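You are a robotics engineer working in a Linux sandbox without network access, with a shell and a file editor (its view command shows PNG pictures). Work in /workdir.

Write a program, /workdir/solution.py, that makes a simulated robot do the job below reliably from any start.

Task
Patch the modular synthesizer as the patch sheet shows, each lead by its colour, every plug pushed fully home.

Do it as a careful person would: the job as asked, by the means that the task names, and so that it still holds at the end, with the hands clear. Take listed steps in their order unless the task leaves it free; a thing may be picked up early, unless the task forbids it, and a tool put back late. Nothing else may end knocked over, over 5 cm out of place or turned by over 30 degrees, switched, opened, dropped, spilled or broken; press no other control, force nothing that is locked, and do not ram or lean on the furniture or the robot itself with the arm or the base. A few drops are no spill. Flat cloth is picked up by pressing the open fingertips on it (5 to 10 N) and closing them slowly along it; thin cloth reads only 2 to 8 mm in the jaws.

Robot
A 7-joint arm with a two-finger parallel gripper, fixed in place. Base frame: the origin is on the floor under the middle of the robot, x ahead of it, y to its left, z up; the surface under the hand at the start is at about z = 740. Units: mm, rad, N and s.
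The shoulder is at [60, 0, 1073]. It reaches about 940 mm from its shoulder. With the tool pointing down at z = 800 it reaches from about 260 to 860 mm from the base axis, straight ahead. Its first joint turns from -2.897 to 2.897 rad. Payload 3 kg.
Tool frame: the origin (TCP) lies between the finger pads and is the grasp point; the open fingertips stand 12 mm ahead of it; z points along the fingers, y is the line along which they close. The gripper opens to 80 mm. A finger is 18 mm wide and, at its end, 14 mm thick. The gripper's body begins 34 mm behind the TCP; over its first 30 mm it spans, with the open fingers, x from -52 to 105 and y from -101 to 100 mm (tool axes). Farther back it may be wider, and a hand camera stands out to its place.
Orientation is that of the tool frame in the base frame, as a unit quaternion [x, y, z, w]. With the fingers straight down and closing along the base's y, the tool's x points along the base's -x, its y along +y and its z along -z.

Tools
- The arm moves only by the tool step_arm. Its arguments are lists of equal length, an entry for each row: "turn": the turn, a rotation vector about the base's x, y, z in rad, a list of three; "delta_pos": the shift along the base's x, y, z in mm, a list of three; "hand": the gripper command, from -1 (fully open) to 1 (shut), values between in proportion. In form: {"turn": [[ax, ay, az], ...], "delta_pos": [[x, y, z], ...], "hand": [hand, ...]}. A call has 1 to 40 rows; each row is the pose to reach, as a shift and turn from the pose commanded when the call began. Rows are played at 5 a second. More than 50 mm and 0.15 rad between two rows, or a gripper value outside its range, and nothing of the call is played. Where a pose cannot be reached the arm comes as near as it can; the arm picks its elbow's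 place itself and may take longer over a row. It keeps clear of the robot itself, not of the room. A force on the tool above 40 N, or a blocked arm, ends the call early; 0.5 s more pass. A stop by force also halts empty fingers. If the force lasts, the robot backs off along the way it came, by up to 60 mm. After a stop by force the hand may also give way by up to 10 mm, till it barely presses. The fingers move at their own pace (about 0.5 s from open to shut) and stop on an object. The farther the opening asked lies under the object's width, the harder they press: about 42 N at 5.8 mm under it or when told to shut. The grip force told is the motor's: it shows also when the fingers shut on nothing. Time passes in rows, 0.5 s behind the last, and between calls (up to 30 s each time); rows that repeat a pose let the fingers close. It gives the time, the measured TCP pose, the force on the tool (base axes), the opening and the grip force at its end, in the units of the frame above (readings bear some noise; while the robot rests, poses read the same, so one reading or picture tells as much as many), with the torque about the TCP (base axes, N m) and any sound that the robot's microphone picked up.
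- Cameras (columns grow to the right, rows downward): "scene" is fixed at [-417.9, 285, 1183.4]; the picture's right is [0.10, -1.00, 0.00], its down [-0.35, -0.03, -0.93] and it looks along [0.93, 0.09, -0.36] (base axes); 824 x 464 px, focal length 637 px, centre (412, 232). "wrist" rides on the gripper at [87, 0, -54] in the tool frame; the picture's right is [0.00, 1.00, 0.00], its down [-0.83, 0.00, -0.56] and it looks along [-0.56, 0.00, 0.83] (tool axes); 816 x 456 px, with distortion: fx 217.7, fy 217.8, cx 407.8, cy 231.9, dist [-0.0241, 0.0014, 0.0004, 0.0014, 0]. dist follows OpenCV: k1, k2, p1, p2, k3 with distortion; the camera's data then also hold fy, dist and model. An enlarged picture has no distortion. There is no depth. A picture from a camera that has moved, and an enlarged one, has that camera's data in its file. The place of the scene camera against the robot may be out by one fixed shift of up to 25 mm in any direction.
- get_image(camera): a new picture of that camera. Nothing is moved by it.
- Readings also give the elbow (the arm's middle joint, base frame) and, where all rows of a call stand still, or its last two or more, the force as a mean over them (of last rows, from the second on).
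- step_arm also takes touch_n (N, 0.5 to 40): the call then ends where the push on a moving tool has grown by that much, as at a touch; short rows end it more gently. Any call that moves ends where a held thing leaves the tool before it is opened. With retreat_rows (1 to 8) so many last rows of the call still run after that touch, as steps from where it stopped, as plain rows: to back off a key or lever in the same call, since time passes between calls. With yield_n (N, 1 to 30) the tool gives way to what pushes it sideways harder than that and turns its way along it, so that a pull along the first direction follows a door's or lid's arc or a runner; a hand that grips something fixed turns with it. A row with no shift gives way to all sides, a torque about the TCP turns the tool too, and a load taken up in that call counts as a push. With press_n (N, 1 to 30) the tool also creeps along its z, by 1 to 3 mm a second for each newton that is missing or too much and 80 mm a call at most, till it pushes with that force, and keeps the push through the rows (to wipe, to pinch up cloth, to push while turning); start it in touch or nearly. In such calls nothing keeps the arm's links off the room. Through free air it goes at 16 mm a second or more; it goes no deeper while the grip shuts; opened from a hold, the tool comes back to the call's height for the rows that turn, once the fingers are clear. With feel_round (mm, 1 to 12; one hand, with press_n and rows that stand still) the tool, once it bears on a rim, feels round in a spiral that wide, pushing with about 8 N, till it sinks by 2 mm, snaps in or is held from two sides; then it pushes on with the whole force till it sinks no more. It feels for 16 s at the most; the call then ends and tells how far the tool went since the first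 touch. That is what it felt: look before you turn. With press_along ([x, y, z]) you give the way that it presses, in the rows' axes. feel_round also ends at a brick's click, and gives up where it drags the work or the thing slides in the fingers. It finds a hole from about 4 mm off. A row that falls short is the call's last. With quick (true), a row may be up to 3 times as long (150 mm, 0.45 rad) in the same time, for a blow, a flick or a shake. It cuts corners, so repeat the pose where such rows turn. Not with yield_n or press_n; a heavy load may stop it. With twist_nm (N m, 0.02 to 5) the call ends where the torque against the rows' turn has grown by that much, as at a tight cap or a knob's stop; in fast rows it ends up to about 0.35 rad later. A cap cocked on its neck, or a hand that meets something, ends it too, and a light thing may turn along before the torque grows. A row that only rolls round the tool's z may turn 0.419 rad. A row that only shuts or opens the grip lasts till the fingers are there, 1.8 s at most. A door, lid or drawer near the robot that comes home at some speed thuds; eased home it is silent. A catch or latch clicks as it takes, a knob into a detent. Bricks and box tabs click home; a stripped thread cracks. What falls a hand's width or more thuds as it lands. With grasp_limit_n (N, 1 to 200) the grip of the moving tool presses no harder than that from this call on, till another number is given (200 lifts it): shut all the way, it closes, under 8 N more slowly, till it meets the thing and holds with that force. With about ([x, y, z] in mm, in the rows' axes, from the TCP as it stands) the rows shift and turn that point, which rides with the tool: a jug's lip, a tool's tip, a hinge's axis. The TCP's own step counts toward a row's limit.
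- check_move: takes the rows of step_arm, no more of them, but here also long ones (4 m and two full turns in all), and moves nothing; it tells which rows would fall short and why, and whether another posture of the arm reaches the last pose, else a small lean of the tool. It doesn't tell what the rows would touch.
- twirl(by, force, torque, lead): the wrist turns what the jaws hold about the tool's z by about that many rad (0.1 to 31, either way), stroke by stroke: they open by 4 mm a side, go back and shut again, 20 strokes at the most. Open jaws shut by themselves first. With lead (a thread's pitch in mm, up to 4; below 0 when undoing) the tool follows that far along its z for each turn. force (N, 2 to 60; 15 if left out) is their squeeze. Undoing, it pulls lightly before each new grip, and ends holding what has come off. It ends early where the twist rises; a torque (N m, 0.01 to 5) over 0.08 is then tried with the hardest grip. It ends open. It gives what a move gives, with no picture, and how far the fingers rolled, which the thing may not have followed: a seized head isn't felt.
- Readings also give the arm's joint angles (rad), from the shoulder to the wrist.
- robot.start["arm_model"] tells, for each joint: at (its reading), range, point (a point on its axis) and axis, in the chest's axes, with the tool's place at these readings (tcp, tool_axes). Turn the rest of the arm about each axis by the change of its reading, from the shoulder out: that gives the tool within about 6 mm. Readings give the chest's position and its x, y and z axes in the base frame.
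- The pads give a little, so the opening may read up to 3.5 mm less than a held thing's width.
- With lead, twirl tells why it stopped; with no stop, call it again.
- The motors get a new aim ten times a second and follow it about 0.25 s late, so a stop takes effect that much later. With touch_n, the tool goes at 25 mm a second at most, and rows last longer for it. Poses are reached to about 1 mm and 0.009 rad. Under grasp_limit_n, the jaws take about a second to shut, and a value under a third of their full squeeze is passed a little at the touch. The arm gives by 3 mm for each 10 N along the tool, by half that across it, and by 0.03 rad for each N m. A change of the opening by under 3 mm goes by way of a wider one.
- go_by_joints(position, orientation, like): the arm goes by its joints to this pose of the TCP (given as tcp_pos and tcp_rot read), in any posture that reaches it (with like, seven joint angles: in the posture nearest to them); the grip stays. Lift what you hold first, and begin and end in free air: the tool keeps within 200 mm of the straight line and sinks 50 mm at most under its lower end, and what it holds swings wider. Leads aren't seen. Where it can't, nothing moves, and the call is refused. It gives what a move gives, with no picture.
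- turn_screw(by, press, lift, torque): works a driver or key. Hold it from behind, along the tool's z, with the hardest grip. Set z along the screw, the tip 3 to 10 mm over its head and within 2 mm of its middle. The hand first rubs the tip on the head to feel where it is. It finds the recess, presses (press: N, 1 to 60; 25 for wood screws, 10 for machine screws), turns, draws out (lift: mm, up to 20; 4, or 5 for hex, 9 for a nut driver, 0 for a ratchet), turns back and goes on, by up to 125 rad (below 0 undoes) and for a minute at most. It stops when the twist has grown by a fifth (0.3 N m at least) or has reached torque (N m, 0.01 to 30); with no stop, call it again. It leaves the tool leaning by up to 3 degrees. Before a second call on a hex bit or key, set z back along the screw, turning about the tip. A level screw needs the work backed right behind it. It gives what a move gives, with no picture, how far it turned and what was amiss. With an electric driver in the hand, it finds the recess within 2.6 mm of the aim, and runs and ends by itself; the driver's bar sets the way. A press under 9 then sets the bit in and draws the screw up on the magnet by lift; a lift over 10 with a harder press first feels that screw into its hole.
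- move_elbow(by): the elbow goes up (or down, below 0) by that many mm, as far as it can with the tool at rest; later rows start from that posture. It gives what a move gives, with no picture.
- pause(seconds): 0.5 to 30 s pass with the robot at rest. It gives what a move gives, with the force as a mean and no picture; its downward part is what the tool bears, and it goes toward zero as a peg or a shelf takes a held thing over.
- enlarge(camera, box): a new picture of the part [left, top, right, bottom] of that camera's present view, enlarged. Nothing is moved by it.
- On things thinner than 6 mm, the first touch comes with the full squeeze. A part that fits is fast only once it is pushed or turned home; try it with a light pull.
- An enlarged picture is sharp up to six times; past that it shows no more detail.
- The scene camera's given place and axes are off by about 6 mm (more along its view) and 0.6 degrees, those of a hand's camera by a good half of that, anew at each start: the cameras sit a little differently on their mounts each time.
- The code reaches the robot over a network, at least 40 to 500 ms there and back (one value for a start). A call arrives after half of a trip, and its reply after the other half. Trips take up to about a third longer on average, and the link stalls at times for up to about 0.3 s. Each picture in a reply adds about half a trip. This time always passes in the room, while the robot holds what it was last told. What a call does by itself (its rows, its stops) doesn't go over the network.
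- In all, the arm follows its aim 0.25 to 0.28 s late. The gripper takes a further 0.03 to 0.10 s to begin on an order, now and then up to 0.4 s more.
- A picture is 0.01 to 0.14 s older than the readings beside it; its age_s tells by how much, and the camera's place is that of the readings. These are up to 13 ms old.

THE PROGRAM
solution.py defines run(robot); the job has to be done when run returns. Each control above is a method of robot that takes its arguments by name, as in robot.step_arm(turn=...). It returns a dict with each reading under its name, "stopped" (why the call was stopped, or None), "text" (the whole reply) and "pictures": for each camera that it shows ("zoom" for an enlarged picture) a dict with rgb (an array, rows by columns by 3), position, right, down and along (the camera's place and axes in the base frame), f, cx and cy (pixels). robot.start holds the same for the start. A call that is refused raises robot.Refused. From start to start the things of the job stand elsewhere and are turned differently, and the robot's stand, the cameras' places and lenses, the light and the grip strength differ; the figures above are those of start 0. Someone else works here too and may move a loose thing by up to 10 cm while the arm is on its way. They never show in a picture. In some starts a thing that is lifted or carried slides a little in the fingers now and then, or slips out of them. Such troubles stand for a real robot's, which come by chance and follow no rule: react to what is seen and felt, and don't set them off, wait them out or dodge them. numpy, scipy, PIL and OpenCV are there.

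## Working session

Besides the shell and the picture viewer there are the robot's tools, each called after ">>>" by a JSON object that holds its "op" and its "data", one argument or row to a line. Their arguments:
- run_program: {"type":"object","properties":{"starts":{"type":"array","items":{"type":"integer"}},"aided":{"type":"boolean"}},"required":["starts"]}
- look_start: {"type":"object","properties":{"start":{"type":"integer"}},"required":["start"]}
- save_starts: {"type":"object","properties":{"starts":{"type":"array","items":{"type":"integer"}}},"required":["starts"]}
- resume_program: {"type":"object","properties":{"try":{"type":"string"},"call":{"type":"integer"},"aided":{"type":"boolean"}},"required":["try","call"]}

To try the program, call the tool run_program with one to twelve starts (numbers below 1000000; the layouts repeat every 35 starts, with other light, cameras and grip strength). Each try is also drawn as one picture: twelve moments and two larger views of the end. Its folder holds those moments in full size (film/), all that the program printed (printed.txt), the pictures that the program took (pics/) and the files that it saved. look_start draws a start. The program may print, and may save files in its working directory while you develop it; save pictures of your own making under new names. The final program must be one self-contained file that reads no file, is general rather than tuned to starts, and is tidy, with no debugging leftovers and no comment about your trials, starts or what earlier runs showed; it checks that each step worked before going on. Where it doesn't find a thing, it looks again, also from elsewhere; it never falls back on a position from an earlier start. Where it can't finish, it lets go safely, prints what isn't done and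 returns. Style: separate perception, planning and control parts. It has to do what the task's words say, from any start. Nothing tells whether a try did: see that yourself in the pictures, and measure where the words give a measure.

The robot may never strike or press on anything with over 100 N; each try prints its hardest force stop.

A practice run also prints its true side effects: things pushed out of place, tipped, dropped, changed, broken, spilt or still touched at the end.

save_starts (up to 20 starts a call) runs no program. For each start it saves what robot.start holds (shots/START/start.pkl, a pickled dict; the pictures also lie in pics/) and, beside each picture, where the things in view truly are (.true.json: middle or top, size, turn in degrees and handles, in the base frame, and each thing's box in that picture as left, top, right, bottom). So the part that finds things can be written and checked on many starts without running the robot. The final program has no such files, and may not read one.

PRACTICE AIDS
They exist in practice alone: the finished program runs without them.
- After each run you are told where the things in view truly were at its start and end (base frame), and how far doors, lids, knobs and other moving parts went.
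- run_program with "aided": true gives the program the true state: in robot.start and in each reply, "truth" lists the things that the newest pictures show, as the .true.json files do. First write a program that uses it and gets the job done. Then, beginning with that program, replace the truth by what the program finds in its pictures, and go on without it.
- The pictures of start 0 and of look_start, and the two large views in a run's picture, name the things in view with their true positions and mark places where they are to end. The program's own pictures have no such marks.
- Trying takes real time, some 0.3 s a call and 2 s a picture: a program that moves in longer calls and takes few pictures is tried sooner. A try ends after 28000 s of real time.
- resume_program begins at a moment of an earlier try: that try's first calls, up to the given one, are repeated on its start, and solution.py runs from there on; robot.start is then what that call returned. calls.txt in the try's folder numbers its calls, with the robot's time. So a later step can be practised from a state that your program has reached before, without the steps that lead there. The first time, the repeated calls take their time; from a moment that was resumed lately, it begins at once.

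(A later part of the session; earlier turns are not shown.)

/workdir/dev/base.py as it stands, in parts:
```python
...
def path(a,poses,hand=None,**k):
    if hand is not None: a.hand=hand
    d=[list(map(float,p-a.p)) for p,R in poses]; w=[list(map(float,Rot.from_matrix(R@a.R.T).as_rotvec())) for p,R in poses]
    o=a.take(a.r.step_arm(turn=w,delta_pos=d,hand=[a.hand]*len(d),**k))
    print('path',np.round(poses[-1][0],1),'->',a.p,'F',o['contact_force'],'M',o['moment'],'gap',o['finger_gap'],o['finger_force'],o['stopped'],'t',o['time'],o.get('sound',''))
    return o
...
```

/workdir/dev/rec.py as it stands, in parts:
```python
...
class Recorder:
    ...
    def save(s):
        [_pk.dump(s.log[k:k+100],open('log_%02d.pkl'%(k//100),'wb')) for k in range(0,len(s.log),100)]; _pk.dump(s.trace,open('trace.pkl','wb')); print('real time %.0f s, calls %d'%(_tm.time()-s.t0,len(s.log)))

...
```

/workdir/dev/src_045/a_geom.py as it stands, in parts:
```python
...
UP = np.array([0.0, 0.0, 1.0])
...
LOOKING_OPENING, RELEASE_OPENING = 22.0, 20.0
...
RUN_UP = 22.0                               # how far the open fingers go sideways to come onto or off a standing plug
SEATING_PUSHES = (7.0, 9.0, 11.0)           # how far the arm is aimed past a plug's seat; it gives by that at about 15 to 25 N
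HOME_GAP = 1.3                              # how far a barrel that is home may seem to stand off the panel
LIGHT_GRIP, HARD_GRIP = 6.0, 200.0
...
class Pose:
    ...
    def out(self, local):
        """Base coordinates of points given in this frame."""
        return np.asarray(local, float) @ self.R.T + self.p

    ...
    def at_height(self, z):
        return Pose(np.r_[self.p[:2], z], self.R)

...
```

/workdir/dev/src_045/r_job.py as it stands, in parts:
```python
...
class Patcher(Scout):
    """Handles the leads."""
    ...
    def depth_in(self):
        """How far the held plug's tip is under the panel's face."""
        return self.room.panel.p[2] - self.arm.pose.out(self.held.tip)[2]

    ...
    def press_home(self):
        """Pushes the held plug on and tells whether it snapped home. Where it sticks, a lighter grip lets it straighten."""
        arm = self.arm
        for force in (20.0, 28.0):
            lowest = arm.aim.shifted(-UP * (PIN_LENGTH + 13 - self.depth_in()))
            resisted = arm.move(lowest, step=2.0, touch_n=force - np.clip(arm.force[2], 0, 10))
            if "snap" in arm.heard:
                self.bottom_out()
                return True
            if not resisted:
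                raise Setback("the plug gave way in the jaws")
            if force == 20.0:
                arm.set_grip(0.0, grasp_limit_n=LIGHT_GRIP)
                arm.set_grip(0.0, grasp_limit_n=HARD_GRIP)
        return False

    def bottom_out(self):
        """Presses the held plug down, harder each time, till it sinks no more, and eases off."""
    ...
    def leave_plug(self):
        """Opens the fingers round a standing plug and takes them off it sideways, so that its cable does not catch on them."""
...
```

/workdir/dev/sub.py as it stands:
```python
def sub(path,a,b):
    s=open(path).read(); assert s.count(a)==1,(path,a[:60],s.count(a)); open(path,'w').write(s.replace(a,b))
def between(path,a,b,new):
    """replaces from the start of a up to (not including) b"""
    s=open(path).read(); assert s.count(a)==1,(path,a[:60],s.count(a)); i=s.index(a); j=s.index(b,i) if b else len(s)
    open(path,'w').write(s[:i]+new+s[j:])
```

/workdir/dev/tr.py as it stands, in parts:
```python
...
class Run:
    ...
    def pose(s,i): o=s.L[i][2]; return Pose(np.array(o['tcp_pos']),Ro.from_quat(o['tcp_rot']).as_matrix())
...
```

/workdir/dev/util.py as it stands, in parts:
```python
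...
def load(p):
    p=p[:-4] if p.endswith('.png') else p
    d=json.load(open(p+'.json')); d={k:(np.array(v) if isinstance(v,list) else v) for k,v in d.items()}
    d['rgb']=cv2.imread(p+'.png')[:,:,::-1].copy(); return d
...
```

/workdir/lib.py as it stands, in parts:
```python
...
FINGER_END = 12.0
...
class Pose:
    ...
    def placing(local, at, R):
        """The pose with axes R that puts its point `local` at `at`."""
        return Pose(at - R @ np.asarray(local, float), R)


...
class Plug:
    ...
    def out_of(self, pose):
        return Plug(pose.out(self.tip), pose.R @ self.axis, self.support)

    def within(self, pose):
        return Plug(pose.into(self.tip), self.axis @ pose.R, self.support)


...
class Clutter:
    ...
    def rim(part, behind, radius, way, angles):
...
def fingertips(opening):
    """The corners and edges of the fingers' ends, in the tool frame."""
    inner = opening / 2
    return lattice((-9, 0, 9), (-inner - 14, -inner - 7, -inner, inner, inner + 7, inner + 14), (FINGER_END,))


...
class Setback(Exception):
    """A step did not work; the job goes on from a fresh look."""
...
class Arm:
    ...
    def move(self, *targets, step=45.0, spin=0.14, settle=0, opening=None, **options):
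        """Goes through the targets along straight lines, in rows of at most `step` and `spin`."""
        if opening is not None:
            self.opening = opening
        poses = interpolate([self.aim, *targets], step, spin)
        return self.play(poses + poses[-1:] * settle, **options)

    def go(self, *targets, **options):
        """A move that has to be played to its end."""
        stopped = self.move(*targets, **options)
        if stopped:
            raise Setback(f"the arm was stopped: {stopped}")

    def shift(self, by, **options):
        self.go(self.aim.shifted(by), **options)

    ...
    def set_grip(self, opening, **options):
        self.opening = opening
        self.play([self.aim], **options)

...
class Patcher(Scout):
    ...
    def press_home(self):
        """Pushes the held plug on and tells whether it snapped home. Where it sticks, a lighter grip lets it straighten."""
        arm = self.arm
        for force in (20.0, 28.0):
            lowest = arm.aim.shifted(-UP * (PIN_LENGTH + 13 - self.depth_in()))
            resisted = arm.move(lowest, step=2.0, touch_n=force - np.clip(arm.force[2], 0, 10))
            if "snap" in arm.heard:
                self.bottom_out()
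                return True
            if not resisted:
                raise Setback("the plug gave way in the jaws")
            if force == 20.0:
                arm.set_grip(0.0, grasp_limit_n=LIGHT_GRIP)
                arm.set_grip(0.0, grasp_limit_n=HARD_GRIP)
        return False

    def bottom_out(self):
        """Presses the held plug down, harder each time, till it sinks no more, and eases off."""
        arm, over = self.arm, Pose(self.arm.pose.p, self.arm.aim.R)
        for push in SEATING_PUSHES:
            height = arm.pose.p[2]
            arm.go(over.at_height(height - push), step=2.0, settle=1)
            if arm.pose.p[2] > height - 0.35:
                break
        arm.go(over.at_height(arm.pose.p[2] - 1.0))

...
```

```bash
cd /workdir && cat src/k_room.py; sed -n 1,60p src/d_plug.py
```

```text
# ======================================================================================
# Planning: room for the hand
# ======================================================================================


def lattice(xs, ys, zs):
    return np.array(list(itertools.product(xs, ys, zs)), float)


def fingertips(opening):
    """The corners and edges of the fingers' ends, in the tool frame."""
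    inner = opening / 2
    return lattice((-9, 0, 9), (-inner - 14, -inner - 7, -inner, inner, inner + 7, inner + 14), (FINGER_END,))


def hand_points(opening):
    """Points on the undersides of the fingers, the gripper, its camera and the wrist, in the tool frame."""
    flanks = [lattice((-9, 9), (-opening / 2 - out, opening / 2 + out), (z,)) for out, z in ((16, 0), (21, -14), (26, -28))]
    camera = [lattice((x,), (-15, -5, 5, 15), (z,)) for x, z in
              ((35, -66), (48, -66), (61, -66), (75, -61), (86, -54), (97, -47), (105, -58), (111, -72))]
    wrist = [60 * heading(angle) + UP * z for angle in np.arange(0, 6.2, np.pi / 6) for z in (-130, -190, -250)]
    return np.vstack([fingertips(opening), *flanks, *camera, wrist,
                      lattice((-20, -7, 7, 20), np.linspace(-102, 102, 21), (-34,)),
                      lattice((-22, 22), (-102, -60, 60, 102), (-65, -100)),
                      lattice((-52, -40, -28), np.linspace(-30, 30, 6), (-50,))])


def box_distance(points, low, high):
    """The distance from an axis-parallel box; below zero inside it."""
    beyond = np.maximum(np.subtract(low, points), points - high)
    return np.linalg.norm(np.maximum(beyond, 0), axis=-1) + np.minimum(beyond.max(-1), 0)


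class Room:
    """What is known to stand on and around the table."""

    def __init__(self, panel, sheet, brink):
        self.panel, self.sheet, self.brink = panel, sheet, brink
        self.table = panel.p[2] - PANEL_HEIGHT
        self.plugged = {}                   # jack: colour of the plug in it
        self.others = cKDTree(np.full((1, 3), 1e5))

    def add_surfaces(self, points):
        """Takes as obstacles those surface points that are not the synthesizer's, the sheet's or the arm's."""
        from_known = np.minimum(self.from_case(points), self.from_sheet(points))
        unknown = (from_known > 22) & (np.linalg.norm(points[:, :2], axis=1) > 230)
        self.others = cKDTree(obstacle_columns(points[unknown], self.table))

    def from_case(self, points):
        local = np.abs(self.panel.into(points) + UP * 200) - UP * 200
        rim = CASE_HEIGHT - PANEL_HEIGHT
        return np.min([box_distance(local, [-99, -99, -200], [CASE_HALF[0], CASE_FRONT, 0]),
                       box_distance(local, [CASE_HALF[0] - 14, -99, -200], [*CASE_HALF, rim]),
                       box_distance(local, [-99, PANEL_HALF_DEPTH, -200], [CASE_HALF[0], CASE_FRONT, rim])], axis=0)

    def from_sheet(self, points):
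        top = SHEET_SIZE[1] * np.sin(SHEET_SLOPE)
        around = box_distance(self.sheet.into(points), [-SHEET_SIZE[0] / 2, 0, -200], [SHEET_SIZE[0] / 2, SHEET_STAND, top])
        return np.maximum(around, sheet_face(self.sheet).into(points)[..., 2]) - 3

    def distance(self, points, ignore=None):
        """How far points are from everything but the table, the loose leads and the plug in jack `ignore`."""
        local = self.panel.into(points)
        nearest = np.min([self.from_case(points), self.from_sheet(points), box_distance(local, *KNOB_STRIP),
                          self.others.query(points, distance_upper_bound=45.0)[0] - 3], axis=0)
        for jack in self.plugged.keys() - {ignore}:
            top = JACKS[jack] + UP * (PLUG_LENGTH - PIN_LENGTH)
            nearest = np.minimum(nearest, box_distance(local, JACKS[jack], top) - BARREL_RADIUS - 1)
        return np.minimum(nearest, 40.0)

    def clearance(self, poses, points, ignore=None):
        """For each pose, the least distance that these points of the tool keep."""
        return self.distance(np.array([pose.out(points) for pose in poses]), ignore).min(1)

    def floor(self, point):
        """The height of what lies under a point: the panel or the table."""
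        return self.panel.p[2] if np.all(np.abs(self.panel.into(point)[:2]) < CASE_HALF) else self.table

    def outward(self, point):
        """The way along which the hand can lie beside the nearest side of the case."""
        x, y, _ = self.panel.into(point)
        return self.panel.R @ ([np.sign(x), 0, 0] if abs(y) - CASE_HALF[1] > abs(x) - CASE_HALF[0] + 20 else [0, -1, 0])

    def hides(self, eye, point):
        return bool(self.distance(np.linspace(point + 4 * unit(eye - point), eye, 60)).min() < 0)


def strain(pose):
    """Zero where the arm reaches a pose with ease, also from above, and over 1 where it does not."""
    wrist = pose.out(WRIST_PLACE) - SHOULDER
    down = wrist @ pose.R[:, 2]
    stretch = np.hypot(np.sqrt(max(wrist @ wrist - down ** 2, 0.0)) - 88.0, down)
    roll = wrist_roll(pose)
    return max(0.0, (stretch - 690) / 30, (335 - np.linalg.norm(wrist[:2])) / 35,
               1 + (ROLL_RANGE[0] - roll) / 0.25, 1 + (roll - ROLL_RANGE[1]) / 0.25)


def within_reach(pose):
    """A pose with the tool leaning away from the shoulder as far as it takes to reach it."""
    sideways = np.cross(heading(bearing(pose.p)), UP)
    leaning = [Pose(pose.p, turn(sideways * lean) @ pose.R) for lean in np.arange(0.0, 0.8, 0.15)]
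    return min(leaning, key=lambda each: max(strain(each), 0.5))


def turning(start, end):
    return float(np.linalg.norm(lean_and_yaw(end) - lean_and_yaw(start)))


def route(room, start, end, points, anchor=None, lowest=CRUISE):
    """Waypoints from one pose in free air to another, on the first way that keeps these tool points clear.

    With an anchor, the way keeps as near to it as the lead in the hand needs.
    """
    def lifted(pose, height):
        place = pose.p + UP * max(0.0, room.panel.p[2] + height - pose.p[2])
        if anchor is not None:
            allowed = max(SLACK_REACH, np.linalg.norm(pose.p - anchor))
            place += level(anchor - place) * max(0.0, np.linalg.norm(place - anchor) - allowed) * 1.2
        return Pose(place, pose.R)

    ways = []
    for height in (lowest, lowest + 60, lowest + 130):
        first, last = lifted(start, height), lifted(end, height)
        between = room.panel.into((first.p + last.p) / 2)
        hub = room.panel.out([np.clip(between[0], -200, 200), -70.0, between[2]])
        ways += [[first, last, end], [first, Pose(hub, first.R), Pose(hub, last.R), last, end]]
    need = min(12.0, room.clearance([start, end], points).min() - 1)
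    easy, kept = max(1.0, strain(start), strain(end)), []
    for way in ways:
        rows = interpolate([start, *way], 20.0, 0.15)
        kept.append(min(room.clearance(rows, points).min(), need + 10 * (easy + 0.1 - max(map(strain, rows)))))
        if kept[-1] >= need:
            return way
    return ways[int(np.argmax(kept))]


def viewpoints(room, target, start, facing=None):
    """Two poses side by side from which the hand camera looks down on a point of the table; none if there is no room."""
    yaws = np.r_[yaw_of(start if facing is None else Pose(target, axes(-UP, facing))) + np.radians(np.arange(0, 360, 30))]
    points, options = hand_points(LOOKING_OPENING), []
    over, around = np.r_[target[:2], room.panel.p[2] + CRUISE], target + lattice((-25, 25), (-25, 25), (0,))
    around = np.vstack([target, around[room.distance(around) > 6]])
    for yaw, back in itertools.product(yaws, (30.0, 0.0, 75.0)):
        R = axes(-UP, heading(yaw))
        poses = [Pose(over + R @ [-back, aside, 0], R) for aside in (-110, -50, 0, 50, 110)]
        hidden = [np.mean([room.hides(pose.out(CAMERA_PLACE), point) for point in around]) for pose in poses]
        costs = [6 * blind + 0.5 * strain(pose) + max(0.0, 20 - kept) if strain(pose) <= 1 and kept > 5 else np.inf
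                 for pose, blind, kept in zip(poses, hidden, room.clearance(poses, points))]
        cost = 0.4 * angle_between(R[:, 0], heading(yaws[0])) + abs(back - 30) / 100
        for first, second, extra in ((1, 3, 0.0), (0, 2, 0.3), (2, 4, 0.3)):
            options.append((cost + extra + costs[first] + costs[second], [poses[first], poses[second]]))
    cost, pair = min(options, key=lambda option: option[0])
    return sorted(pair, key=lambda pose: np.linalg.norm(pose.p - start.p)) if cost < np.inf else []

# ======================================================================================
# Perception: plugs
# ======================================================================================


@dataclass
class Plug:
    tip: np.ndarray
    axis: np.ndarray            # the way the pin points
    support: float = 0.0        # the share of its outline that the pictures show

    def at(self, behind):
        """Points of the axis so far behind the tip."""
        return self.tip - np.multiply.outer(behind, self.axis)

    @property
    def middle(self):
        return self.at(PLUG_MIDDLE)

    def out_of(self, pose):
        return Plug(pose.out(self.tip), pose.R @ self.axis, self.support)

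    def within(self, pose):
        return Plug(pose.into(self.tip), self.axis @ pose.R, self.support)


@dataclass
class Clutter:
    """What lies about a plug: points of leads, and other plugs."""
    points: np.ndarray
    plugs: list


def plug_outline(plug, eye):
    """The plug's outline seen from `eye`: points, points just outside them, and their part's name."""
    towards = eye - plug.middle
    near = unit(towards - plug.axis * (towards @ plug.axis))
    side = np.cross(plug.axis, near)
    distance = towards @ near
    points, outside, parts = [], [], []

    def flank(part, behind, radius):
        lean = np.clip(radius / distance, -1, 1) * np.ones_like(behind)
        for sign in (-1, 1):
            out = np.outer(lean, near) + np.outer(sign * np.sqrt(1 - lean ** 2), side)
            points.append(plug.at(behind) + out * np.reshape(radius, (-1, 1)))
            outside.append(out)
            parts.extend([part] * len(behind))

    def rim(part, behind, radius, way, angles):
        centre = plug.at(behind)
        view = unit(eye - centre)
        tilt = way * view @ plug.axis
        bulge = -np.sign(tilt) * near
        points.append(centre + radius * (np.outer(np.cos(angles), bulge) + np.outer(np.sin(angles), side)))
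        ahead = unit(way * plug.axis - view * tilt)
        out = np.outer(np.cos(angles), ahead) + np.outer(abs(tilt) * np.sin(angles), side)
        outside.append(out / np.linalg.norm(out, axis=1, keepdims=True))
        parts.extend([part] * len(angles))
```

```bash
cd /workdir && cat dev/sub.py dev/b.sh && python3 - <<'E'
import sys
sys.path.insert(0,'dev')
from sub import sub
sub('src/r_job.py','''            if "snap" in arm.heard:
                self.bottom_out()
                return True
            if not resisted:
                raise Setback("the plug gave way in the jaws")
            if force == 20.0:
                arm.set_grip(0.0, grasp_limit_n=LIGHT_GRIP)
                arm.set_grip(0.0, grasp_limit_n=HARD_GRIP)
        return False
''','''            if not resisted and "snap" not in arm.heard:
                raise Setback("the plug gave way in the jaws")
            if self.finger_height() < LOW_FINGERS:
                self.grip_higher()
            if "snap" in arm.heard:
                self.bottom_out()
                return True
            if force == 20.0:
                arm.set_grip(0.0, grasp_limit_n=LIGHT_GRIP)
                arm.set_grip(0.0, grasp_limit_n=HARD_GRIP)
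        return False

    def finger_height(self):
        """How far the fingers' ends are over the panel's face."""
        return self.arm.pose.out(fingertips(self.arm.gap))[:, 2].min() - self.room.panel.p[2]

    def grip_higher(self):
        """Takes a new hold further up the plug that stands in its jack, so that no finger rests on a knob or on the rim."""
        arm, plug, lift = self.arm, self.held.out_of(self.arm.pose), 2 * LOW_FINGERS - self.finger_height()
        arm.go(arm.aim.at_height(arm.pose.p[2]))
        arm.set_grip(RELEASE_OPENING)
        arm.shift(UP * lift, step=5.0, settle=1)
        arm.set_grip(0.0, grasp_limit_n=HARD_GRIP)
        self.held = plug.within(arm.pose)
        if not 8.0 < arm.gap < 18.0:
            self.leave_plug()
            raise Setback("the plug did not stand in its jack")
''')
sub('src/a_geom.py','''SEATING_PUSHES =''','''LOW_FINGERS = 7.5                           # the height over the panel under which the fingers may rest on something
SEATING_PUSHES =''')
E
cat > dev/x_deep.py <<'E'


GRIP_PLACES = (22.0,)
_gh = Patcher.grip_higher
_bo = Patcher.bottom_out
_lp = Patcher.leave_plug


def _z(self):
    r = self.arm.robot.get_image(camera="scene")
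    p = self.arm.pose.p
    near = [t for t in r.get("truth", []) if "plug" in t["name"] and np.hypot(t["centre"][0] - p[0], t["centre"][1] - p[1]) < 14]
    return [(t["centre"][2], t["foot_top_z"], t["tilt"]) for t in near]


def gh(self):
    print(f"  regrip t={self.arm.reading['time']} fh={self.finger_height():.1f} depth={self.depth_in():.1f} F={self.arm.force} snap={'snap' in self.arm.heard}", _z(self))
    _gh(self)
    print(f"   after fh={self.finger_height():.1f} depth={self.depth_in():.1f} gap={self.arm.gap} F={self.arm.force}", _z(self))


def bo(self):
    _bo(self)
    print(f"{self.lead} seated t={self.arm.reading['time']} fh={self.finger_height():.1f} depth={self.depth_in():.1f}", _z(self))


Patcher.grip_higher, Patcher.bottom_out = gh, bo
E
dev/build.sh dev/x_deep.py && python3 -c "import solution"
```

```text
def sub(path,a,b):
    s=open(path).read(); assert s.count(a)==1,(path,a[:60],s.count(a)); open(path,'w').write(s.replace(a,b))
def between(path,a,b,new):
    """replaces from the start of a up to (not including) b"""
    s=open(path).read(); assert s.count(a)==1,(path,a[:60],s.count(a)); i=s.index(a); j=s.index(b,i) if b else len(s)
    open(path,'w').write(s[:i]+new+s[j:])
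#!/bin/bash
cd /workdir; dev/build.sh dev/rec.py dev/tlist.py dev/trace.py "$@"; python3 -c "import solution"
```

>>> {"op": "run_program", "data": {
  "starts": [306,105],
  "aided": true
}}

```text
start 306: the program ran to its end; ended at 1290 s after 549 calls; force stops 4, the hardest at 40 N; side effects: none; picture: runs/058_start306/film.png
truly, at the start (base frame, mm): blue patch lead middle [345.0, 527.0, 742.0]; blue patch plug middle [246.0, 472.0, 745.0], turned -49.0 degrees; blue patch plug middle [276.0, 437.0, 745.0], turned -50.0 degrees; red patch lead middle [393.0, 482.0, 742.0]; red patch plug middle [305.0, 412.0, 745.0], turned -41.0 degrees; red patch plug middle [339.0, 381.0, 745.0], turned -41.0 degrees; green patch lead middle [370.0, 176.0, 742.0]; green patch plug middle [246.0, 326.0, 745.0], turned -144.0 degrees; green patch plug middle [493.0, 26.0, 745.0], turned -144.0 degrees; orange patch lead middle [636.0, 72.0, 742.0]; orange patch plug middle [565.0, -16.0, 745.0], turned -27.0 degrees; orange patch plug middle [605.0, -37.0, 745.0], turned -28.0 degrees; purple patch lead middle [862.0, 127.0, 742.0]; purple patch plug middle [791.0, 39.0, 745.0], turned -27.0 degrees; purple patch plug middle [831.0, 18.0, 745.0], turned -27.0 degrees; modular synthesizer middle [532.0, 265.0, 768.0], turned -42.0 degrees
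truly, at the end (base frame, mm): blue patch lead middle [430.0, 322.0, 818.0]; blue patch plug middle [478.0, 330.0, 803.0], turned -174.0 degrees; blue patch plug middle [430.0, 375.0, 803.0], turned 121.0 degrees; red patch lead middle [460.0, 328.0, 814.0]; red patch plug middle [441.0, 289.0, 803.0], turned 127.0 degrees; red patch plug middle [527.0, 286.0, 803.0], turned 23.0 degrees; green patch lead middle [541.0, 280.0, 819.0]; green patch plug middle [436.0, 331.0, 803.0], turned 9.0 degrees; green patch plug middle [576.0, 241.0, 803.0], turned 92.0 degrees; orange patch lead middle [555.0, 252.0, 857.0]; orange patch plug middle [490.0, 244.0, 803.0], turned -146.0 degrees; orange patch plug middle [625.0, 197.0, 803.0], turned -171.0 degrees; purple patch lead middle [618.0, 224.0, 841.0]; purple patch plug middle [631.0, 153.0, 803.0], turned -151.0 degrees; purple patch plug middle [539.0, 200.0, 803.0], turned 51.0 degrees; modular synthesizer middle [532.0, 265.0, 768.0], turned -42.0 degrees
  regrip t=96.9 fh=0.8 depth=12.7 F=[ 0.9 -0.3  0.1] snap=False [(805.0, [780.0, 830.0], 3)]
   after fh=14.8 depth=12.7 gap=10.1 F=[0.4 0.  0.7] [(805.0, [780.0, 830.0], 1)]
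blue seated t=110.7 fh=10.3 depth=17.1 [(803.0, [778.0, 828.0], 2)]
blue seated t=203.4 fh=14.2 depth=14.9 [(803.0, [778.0, 828.0], 1)]
blue seated t=279.9 fh=8.1 depth=15.7 [(803.0, [778.0, 828.0], 1)]
  regrip t=347.4 fh=3.3 depth=14.4 F=[-1.  -0.8  1.2] snap=True [(803.0, [778.0, 828.0], 1)]
   after fh=14.0 depth=14.4 gap=10.0 F=[ 0.4 -0.4 -0.6] [(803.0, [778.0, 828.0], 1)]
red seated t=359.0 fh=11.5 depth=17.0 [(803.0, [778.0, 828.0], 2)]
  regrip t=469.7 fh=1.7 depth=12.8 F=[ 2.  -2.3  3.2] snap=True [(805.0, [780.0, 830.0], 1)]
   after fh=15.0 depth=12.8 gap=10.0 F=[ 0.1 -0.1 -0.5] [(805.0, [779.0, 830.0], 2)]
red seated t=480.2 fh=13.3 depth=14.3 [(803.0, [778.0, 829.0], 2)]
  regrip t=651.4 fh=3.6 depth=12.4 F=[-0.5 -0.5  3.5] snap=True [(805.0, [780.0, 831.0], 2)]
   after fh=14.2 depth=12.4 gap=10.1 F=[ 1.5 -2.5  0.4] [(805.0, [780.0, 831.0], 2)]
green seated t=662.7 fh=11.2 depth=15.1 [(803.0, [778.0, 828.0], 2)]
  regrip t=778.4 fh=1.5 depth=12.1 F=[-1.3 -2.6  3.2] snap=True [(805.0, [780.0, 830.0], 1)]
   after fh=15.5 depth=12.1 gap=10.3 F=[ 1.  -0.4 -0.4] [(805.0, [780.0, 831.0], 3)]
green seated t=788.1 fh=13.6 depth=13.8 [(804.0, [778.0, 829.0], 2)]
  regrip t=894.6 fh=2.6 depth=13.7 F=[ 0.1 -0.4  4.2] snap=True [(804.0, [778.0, 829.0], 2)]
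   after fh=14.0 depth=13.7 gap=9.9 F=[-0.3  0.8 -0.8] [(804.0, [778.0, 829.0], 1)]
orange seated t=905.7 fh=13.6 depth=14.1 [(803.0, [778.0, 828.0], 2)]
orange seated t=1004.8 fh=13.8 depth=13.0 [(803.0, [778.0, 829.0], 3)]
  regrip t=1081.5 fh=0.9 depth=13.7 F=[ 0.1 -2.   1.5] snap=True [(803.0, [778.0, 829.0], 1)]
   after fh=13.9 depth=13.7 gap=10.1 F=[ 0.  -1.2  0. ] [(803.0, [778.0, 829.0], 2)]
orange seated t=1092.8 fh=12.3 depth=15.4 [(803.0, [778.0, 828.0], 2)]
  regrip t=1165.6 fh=0.7 depth=14.5 F=[-0.2  0.3  0.4] snap=True [(803.0, [778.0, 828.0], 1)]
   after fh=15.1 depth=14.5 gap=10.0 F=[0.7 1.  0.4] [(803.0, [778.0, 828.0], 2)]
purple seated t=1174.3 fh=15.1 depth=14.6 [(803.0, [778.0, 828.0], 2)]
  regrip t=1261.5 fh=1.0 depth=12.2 F=[-0.2 -1.   1.6] snap=False [(805.0, [780.0, 830.0], 1)]
   after fh=15.7 depth=12.2 gap=9.4 F=[ 0.6 -0.7  0. ] [(805.0, [780.0, 830.0], 1)]
purple seated t=1274.6 fh=11.5 depth=16.6 [(803.0, [778.0, 828.0], 3)]
The patch is done.

start 105: the program ran to its end; ended at 1477 s after 594 calls; force stops 1, the hardest at 40 N; side effects: none; picture: runs/058_start105/film.png
truly, at the start (base frame, mm): blue patch lead middle [252.0, 509.0, 742.0]; blue patch plug middle [164.0, 437.0, 745.0], turned -39.0 degrees; blue patch plug middle [199.0, 408.0, 745.0], turned -39.0 degrees; red patch lead middle [399.0, 659.0, 742.0]; red patch plug middle [311.0, 587.0, 746.0], turned -39.0 degrees; red patch plug middle [347.0, 558.0, 745.0], turned -39.0 degrees; green patch lead middle [408.0, 180.0, 742.0]; green patch plug middle [274.0, 320.0, 745.0], turned -139.0 degrees; green patch plug middle [542.0, 41.0, 745.0], turned -139.0 degrees; orange patch lead middle [694.0, 238.0, 742.0]; orange patch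 plug middle [640.0, 138.0, 745.0], turned -41.0 degrees; purple patch lead middle [777.0, 253.0, 742.0]; purple patch plug middle [722.0, 154.0, 745.0], turned -17.0 degrees; purple patch plug middle [766.0, 140.0, 745.0], turned -17.0 degrees; address label middle [178.0, 670.0, 815.0], turned -45.0 degrees; label feeder middle [197.0, 689.0, 777.0], turned -45.0 degrees
truly, at the end (base frame, mm): blue patch lead middle [466.0, 453.0, 803.0]; blue patch plug middle [396.0, 463.0, 803.0], turned -14.0 degrees; blue patch plug middle [439.0, 413.0, 803.0], turned 38.0 degrees; red patch lead middle [445.0, 402.0, 819.0]; red patch plug middle [397.0, 376.0, 803.0], turned -151.0 degrees; red patch plug middle [482.0, 363.0, 803.0], turned 143.0 degrees; green patch lead middle [431.0, 319.0, 816.0]; green patch plug middle [397.0, 419.0, 803.0], turned -103.0 degrees; green patch plug middle [525.0, 313.0, 803.0], turned 173.0 degrees; orange patch lead middle [537.0, 330.0, 829.0]; orange patch plug middle [440.0, 326.0, 803.0], turned -134.0 degrees; orange patch plug middle [568.0, 263.0, 803.0], turned 165.0 degrees; purple patch lead middle [563.0, 289.0, 830.0]; purple patch plug middle [483.0, 277.0, 803.0], turned -114.0 degrees; purple patch plug middle [569.0, 219.0, 803.0], turned -119.0 degrees; modular synthesizer middle [484.0, 342.0, 768.0], turned -49.0 degrees
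29.0], 2)]
blue seated t=119.0 fh=13.6 depth=15.0 [(803.0, [778.0, 828.0], 2)]
  regrip t=205.7 fh=-0.1 depth=12.0 F=[ 0.3 -0.4 -0.8] snap=False [(805.0, [780.0, 830.0], 0)]
   after fh=16.9 depth=12.0 gap=9.9 F=[-0.7  0.7 -0.5] [(805.0, [780.0, 830.0], 0)]
blue seated t=221.4 fh=13.9 depth=14.9 [(803.0, [778.0, 828.0], 2)]
  regrip t=299.9 fh=0.2 depth=14.0 F=[-0.7 -1.6  3.4] snap=True [(803.0, [778.0, 828.0], 0)]
   after fh=15.5 depth=14.0 gap=9.7 F=[-0.9 -1.3 -0.4] [(803.0, [778.0, 828.0], 0)]
red seated t=309.9 fh=15.3 depth=14.2 [(803.0, [778.0, 828.0], 0)]
red seated t=419.8 fh=14.4 depth=15.4 [(803.0, [778.0, 828.0], 2)]
  regrip t=500.4 fh=-0.0 depth=12.5 F=[ 2.1 -2.2 -0.2] snap=False [(805.0, [780.0, 830.0], 2)]
   after fh=14.9 depth=12.5 gap=9.3 F=[-0.8 -0.4 -0.4] [(805.0, [780.0, 830.0], 1)]
red seated t=516.6 fh=12.9 depth=14.5 [(803.0, [778.0, 828.0], 3)]
  regrip t=594.4 fh=2.2 depth=14.4 F=[-0.4 -0.4  1.3] snap=True [(803.0, [778.0, 828.0], 2)]
   after fh=14.5 depth=14.4 gap=10.1 F=[ 0.2 -0.1  0. ] [(803.0, [778.0, 828.0], 1)]
green seated t=604.5 fh=14.5 depth=14.4 [(803.0, [778.0, 828.0], 2)]
green seated t=705.9 fh=14.4 depth=15.5 [(803.0, [778.0, 828.0], 1)]
  regrip t=792.1 fh=-0.2 depth=12.1 F=[ 1.3  0.1 -0.2] snap=False [(805.0, [780.0, 831.0], 1)]
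   after fh=15.7 depth=12.1 gap=10.0 F=[ 0.5 -0.5 -0.6] [(805.0, [780.0, 831.0], 1)]
green seated t=807.7 fh=11.3 depth=16.5 [(803.0, [778.0, 828.0], 1)]
  regrip t=918.5 fh=6.2 depth=15.7 F=[ 1.4 -0.4  0.5] snap=True [(803.0, [778.0, 828.0], 2)]
The orange lead: the plug did not stand in its jack.
orange seated t=1051.4 fh=11.1 depth=15.7 [(803.0, [778.0, 828.0], 0)]
orange seated t=1165.6 fh=15.5 depth=15.9 [(803.0, [778.0, 828.0], 2)]
  regrip t=1248.2 fh=0.5 depth=12.9 F=[ 0.6 -1.3  3.4] snap=True [(804.0, [779.0, 829.0], 1)]
   after fh=15.6 depth=12.9 gap=9.7 F=[ 0.7 -0.2  0.3] [(804.0, [779.0, 830.0], 2)]
orange seated t=1259.5 fh=14.0 depth=14.5 [(803.0, [778.0, 828.0], 0)]
  regrip t=1336.4 fh=2.2 depth=13.9 F=[0.5 2.5 2. ] snap=True [(804.0, [778.0, 829.0], 1)]
   after fh=14.1 depth=13.9 gap=9.7 F=[-0.4 -0.3  0.1] [(804.0, [779.0, 829.0], 1)]
purple seated t=1348.8 fh=13.4 depth=14.6 [(803.0, [778.0, 828.0], 1)]
  regrip t=1447.7 fh=3.3 depth=10.8 F=[-5.  -0.6  3.4] snap=False [(807.0, [781.0, 832.0], 0)]
   after fh=15.3 depth=10.8 gap=9.7 F=[ 0.2  0.  -0.4] [(806.0, [781.0, 832.0], 2)]
purple seated t=1463.6 fh=11.6 depth=14.3 [(803.0, [778.0, 828.0], 3)]
The patch is done.
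```

```bash
cd /workdir && awk '$2>895 && $2<1000 {printf "%s:%s:%s ", $1,$2,substr($4,1,4)} END{print ""}' runs/058_start105/calls.txt; python3 - <<'E'
import glob,json,os
for f in sorted(glob.glob('/workdir/runs/058_start105/pics/*.json')):
    n=int(os.path.basename(f).split('_')[0])
    if 'true' in f: continue
    d=json.load(open(f))
    if n==0: print(d.keys())
print([os.path.basename(f) for f in sorted(glob.glob('/workdir/runs/058_start105/pics/*.png'))][-110:])
E
```

```text
358:896.5:step 359:897.8:step 360:907.2:step 361:907.6:enla 362:910.2:step 363:910.6:enla 364:911.3:enla 365:913.8:step 366:916.0:step 367:918.5:step 368:919.0:get_ 369:920.3:step 370:922.0:step 371:923.5:step 372:924.9:step 373:926.2:step 374:931.7:step 375:932.9:step 376:934.8:step 377:935.3:enla 378:937.6:step 379:938.0:get_ 380:940.8:step 381:941.2:get_ 382:944.0:step 383:944.4:get_ 384:952.7:step 385:953.2:enla 386:955.7:step 387:956.2:enla 388:966.0:step 389:966.4:enla 390:968.8:step 391:969.2:enla 392:975.3:step 393:975.7:enla 394:978.2:step 395:978.6:enla 396:985.3:step 397:985.8:enla 398:988.1:step 399:988.5:enla 400:992.8:step 401:993.2:enla 402:995.5:step 403:996.0:enla 
dict_keys(['position', 'right', 'down', 'along', 'f', 'cx', 'cy', 'age_s'])
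dict_keys(['position', 'right', 'down', 'along', 'f', 'cx', 'cy', 'fy', 'dist', 'model', 'age_s'])
['293_wrist.png', '295_wrist.png', '297_zoom.png', '299_zoom.png', '301_wrist.png', '304_wrist.png', '306_wrist.png', '308_zoom.png', '317_zoom.png', '319_zoom.png', '320_zoom.png', '326_scene.png', '330_zoom.png', '332_zoom.png', '334_zoom.png', '341_zoom.png', '342_zoom.png', '348_zoom.png', '350_zoom.png', '351_zoom.png', '355_scene.png', '360_scene.png', '366_scene.png', '370_zoom.png', '373_zoom.png', '375_zoom.png', '382_zoom.png', '383_zoom.png', '390_zoom.png', '392_zoom.png', '393_zoom.png', '400_zoom.png', '402_zoom.png', '403_zoom.png', '407_scene.png', '416_zoom.png', '418_wrist.png', '420_wrist.png', '422_wrist.png', '424_zoom.png', '426_zoom.png', '428_zoom.png', '431_zoom.png', '433_zoom.png', '435_zoom.png', '437_zoom.png', '439_zoom.png', '441_zoom.png', '443_zoom.png', '445_zoom.png', '447_zoom.png', '454_zoom.png', '455_zoom.png', '457_zoom.png', '459_zoom.png', '460_zoom.png', '466_scene.png', '470_zoom.png', '472_wrist.png', '474_wrist.png', '476_wrist.png', '478_zoom.png', '480_zoom.png', '482_zoom.png', '484_zoom.png', '486_wrist.png', '488_wrist.png', '490_wrist.png', '492_zoom.png', '501_zoom.png', '503_zoom.png', '504_zoom.png', '510_scene.png', '514_zoom.png', '516_zoom.png', '518_zoom.png', '524_zoom.png', '525_zoom.png', '532_zoom.png', '534_zoom.png', '535_zoom.png', '539_scene.png', '544_scene.png', '548_scene.png', '552_zoom.png', '554_zoom.png', '556_zoom.png', '562_zoom.png', '563_zoom.png', '569_zoom.png', '572_zoom.png', '573_zoom.png', '577_scene.png', '582_scene.png', '586_scene.png', '590_wrist.png', '592_wrist.png', '594_wrist.png', '596_zoom.png', '598_zoom.png', '600_zoom.png', '608_zoom.png', '609_zoom.png', '616_zoom.png', '618_zoom.png',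 '619_zoom.png', '623_scene.png', '628_scene.png', '634_scene.png', '638_zoom.png']
```

```bash
cd /workdir && python3 - <<'E'
from PIL import Image
d='runs/058_start105/pics/'
ims=[Image.open(d+n).convert('RGB').resize((816,456)) for n in ('402_zoom.png','403_zoom.png','416_zoom.png','418_wrist.png')]
W=Image.new('RGB',(1632,912))
for i,im in enumerate(ims): W.paste(im,((i%2)*816,(i//2)*456))
W.save('v/x.png')
E
```

```text
(no output)
```

View /workdir/v/x.png

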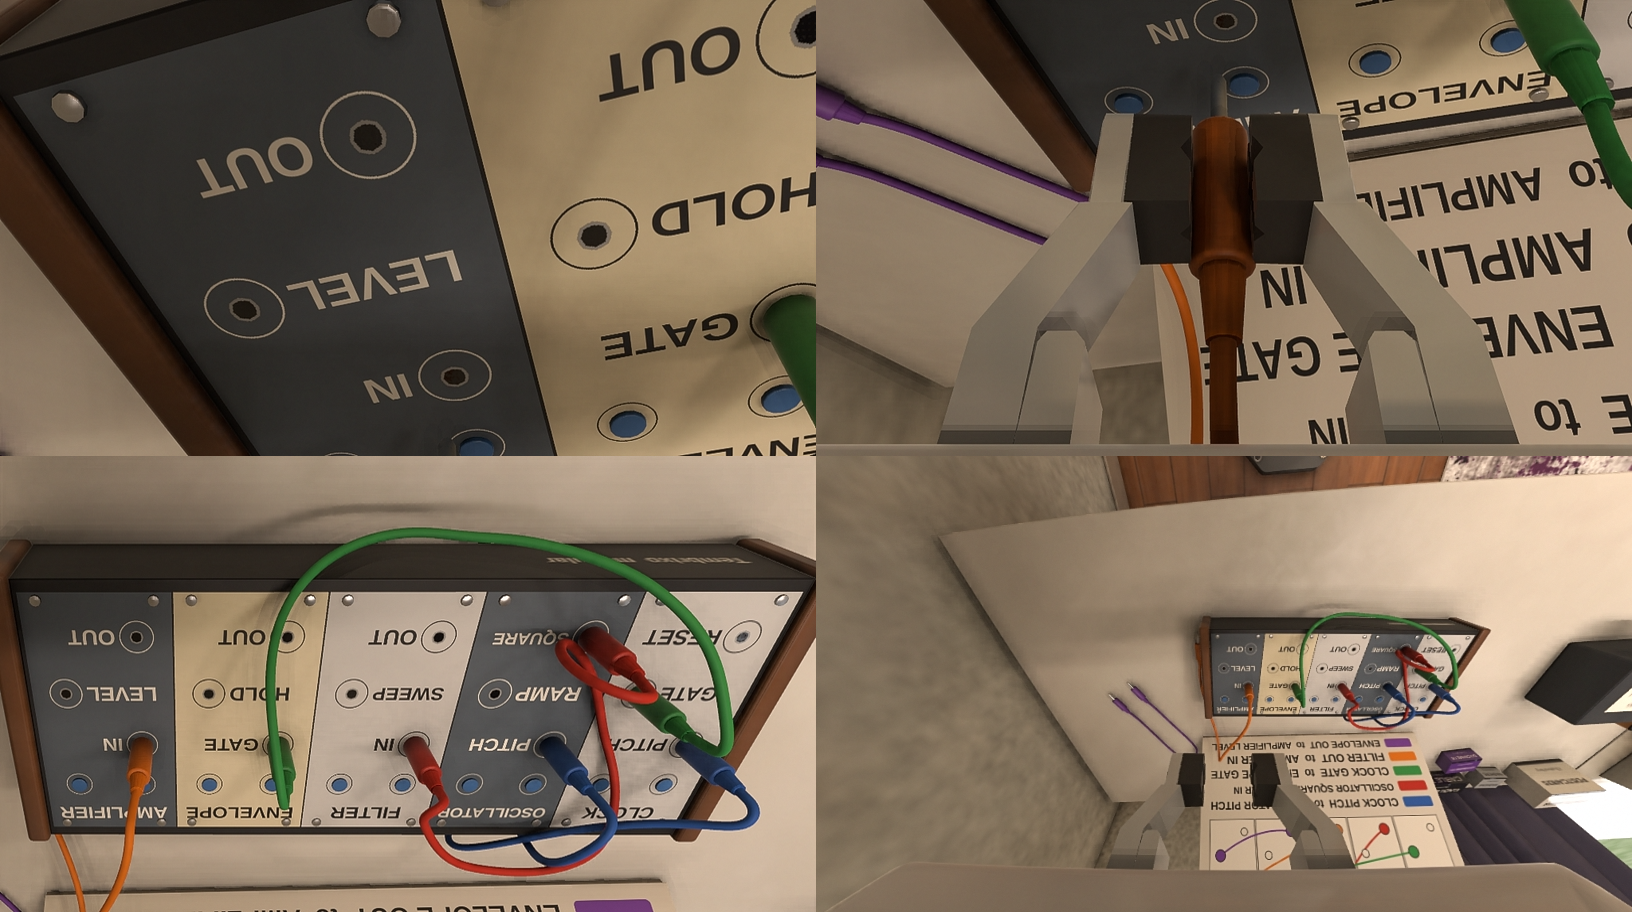

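```bash
cd /workdir && python3 - <<'E'
import sys
sys.path.insert(0,'dev')
from sub import sub, between
sub('src/r_job.py','''            if self.finger_height() < LOW_FINGERS:
                self.grip_higher()
''','''            if self.finger_height() < LOW_FINGERS and not self.grip_higher():
                return True
''')
sub('src/r_job.py','''        """Pushes the held plug on and tells whether it snapped home. Where it sticks, a lighter grip lets it straighten."""
''','''        """Pushes the held plug on and tells whether it snapped home. Where it sticks, a lighter grip lets it straighten.

        A plug that the fingers lose in its jack is left to the inspection.
        """
''')
between('src/r_job.py','    def grip_higher(self):','    def bottom_out(self):','''    def grip_higher(self):
        """Takes hold further up the plug in its jack, so that no finger rests on a knob or the rim; tells whether that worked."""
        arm, plug = self.arm, self.held.out_of(self.arm.pose)
        pinch = np.r_[plug.tip[:2], self.room.panel.p[2] + REGRIP_HEIGHT] + (arm.aim.p - arm.pose.p) * [1, 1, 0]
        higher = Pose.placing([0.0, self.held.tip[1], FINGER_END / 2], pinch, arm.aim.R)
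        arm.go(arm.aim.at_height(arm.pose.p[2]))
        arm.set_grip(RELEASE_OPENING)
        arm.move(arm.aim.at_height(higher.p[2]), higher, step=5.0, settle=1, touch_n=8.0)
        arm.set_grip(0.0, grasp_limit_n=HARD_GRIP)
        self.held = plug.within(arm.pose)
        return 8.0 < arm.gap < 18.0

''')
sub('src/a_geom.py','''SEATING_PUSHES =''','''REGRIP_HEIGHT = 20.0                        # how far over the panel a plug is pinched anew then
SEATING_PUSHES =''')
E
sed -i 's/^    _gh(self)$/    ok = _gh(self)/; s/^\(    print(f"   after.*\)$/\1\n    return ok/' dev/x_deep.py; sed -n '/^def gh/,/^def bo/p' dev/x_deep.py; dev/build.sh dev/x_deep.py && python3 -c "import solution" && awk 'length>130' lib.py
```

```text
def gh(self):
    print(f"  regrip t={self.arm.reading['time']} fh={self.finger_height():.1f} depth={self.depth_in():.1f} F={self.arm.force} snap={'snap' in self.arm.heard}", _z(self))
    ok = _gh(self)
    print(f"   after fh={self.finger_height():.1f} depth={self.depth_in():.1f} gap={self.arm.gap} F={self.arm.force}", _z(self))
    return ok


def bo(self):
```

```bash
cd /workdir && python3 - <<'E'
import sys
sys.path.insert(0,'dev')
from sub import sub, between
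sub('src/r_job.py''',''' + REGRIP_HEIGHT] + (arm.aim.p - arm.pose.p) * [1, 1, 0]
''',''' + REGRIP_HEIGHT]
''')
between('dev/x_deep.py','def _z(self):','def gh(self):','''def _z(self):
    return ""


''')
sub('dev/x_deep.py','''    print(f"{self.lead} seated t={self.arm.reading['time']} fh={self.finger_height():.1f} depth={self.depth_in():.1f}", _z(self))''','''    pass''')
E
dev/build.sh dev/x_deep.py && python3 -c "import solution"
```

```text
(no output)
```

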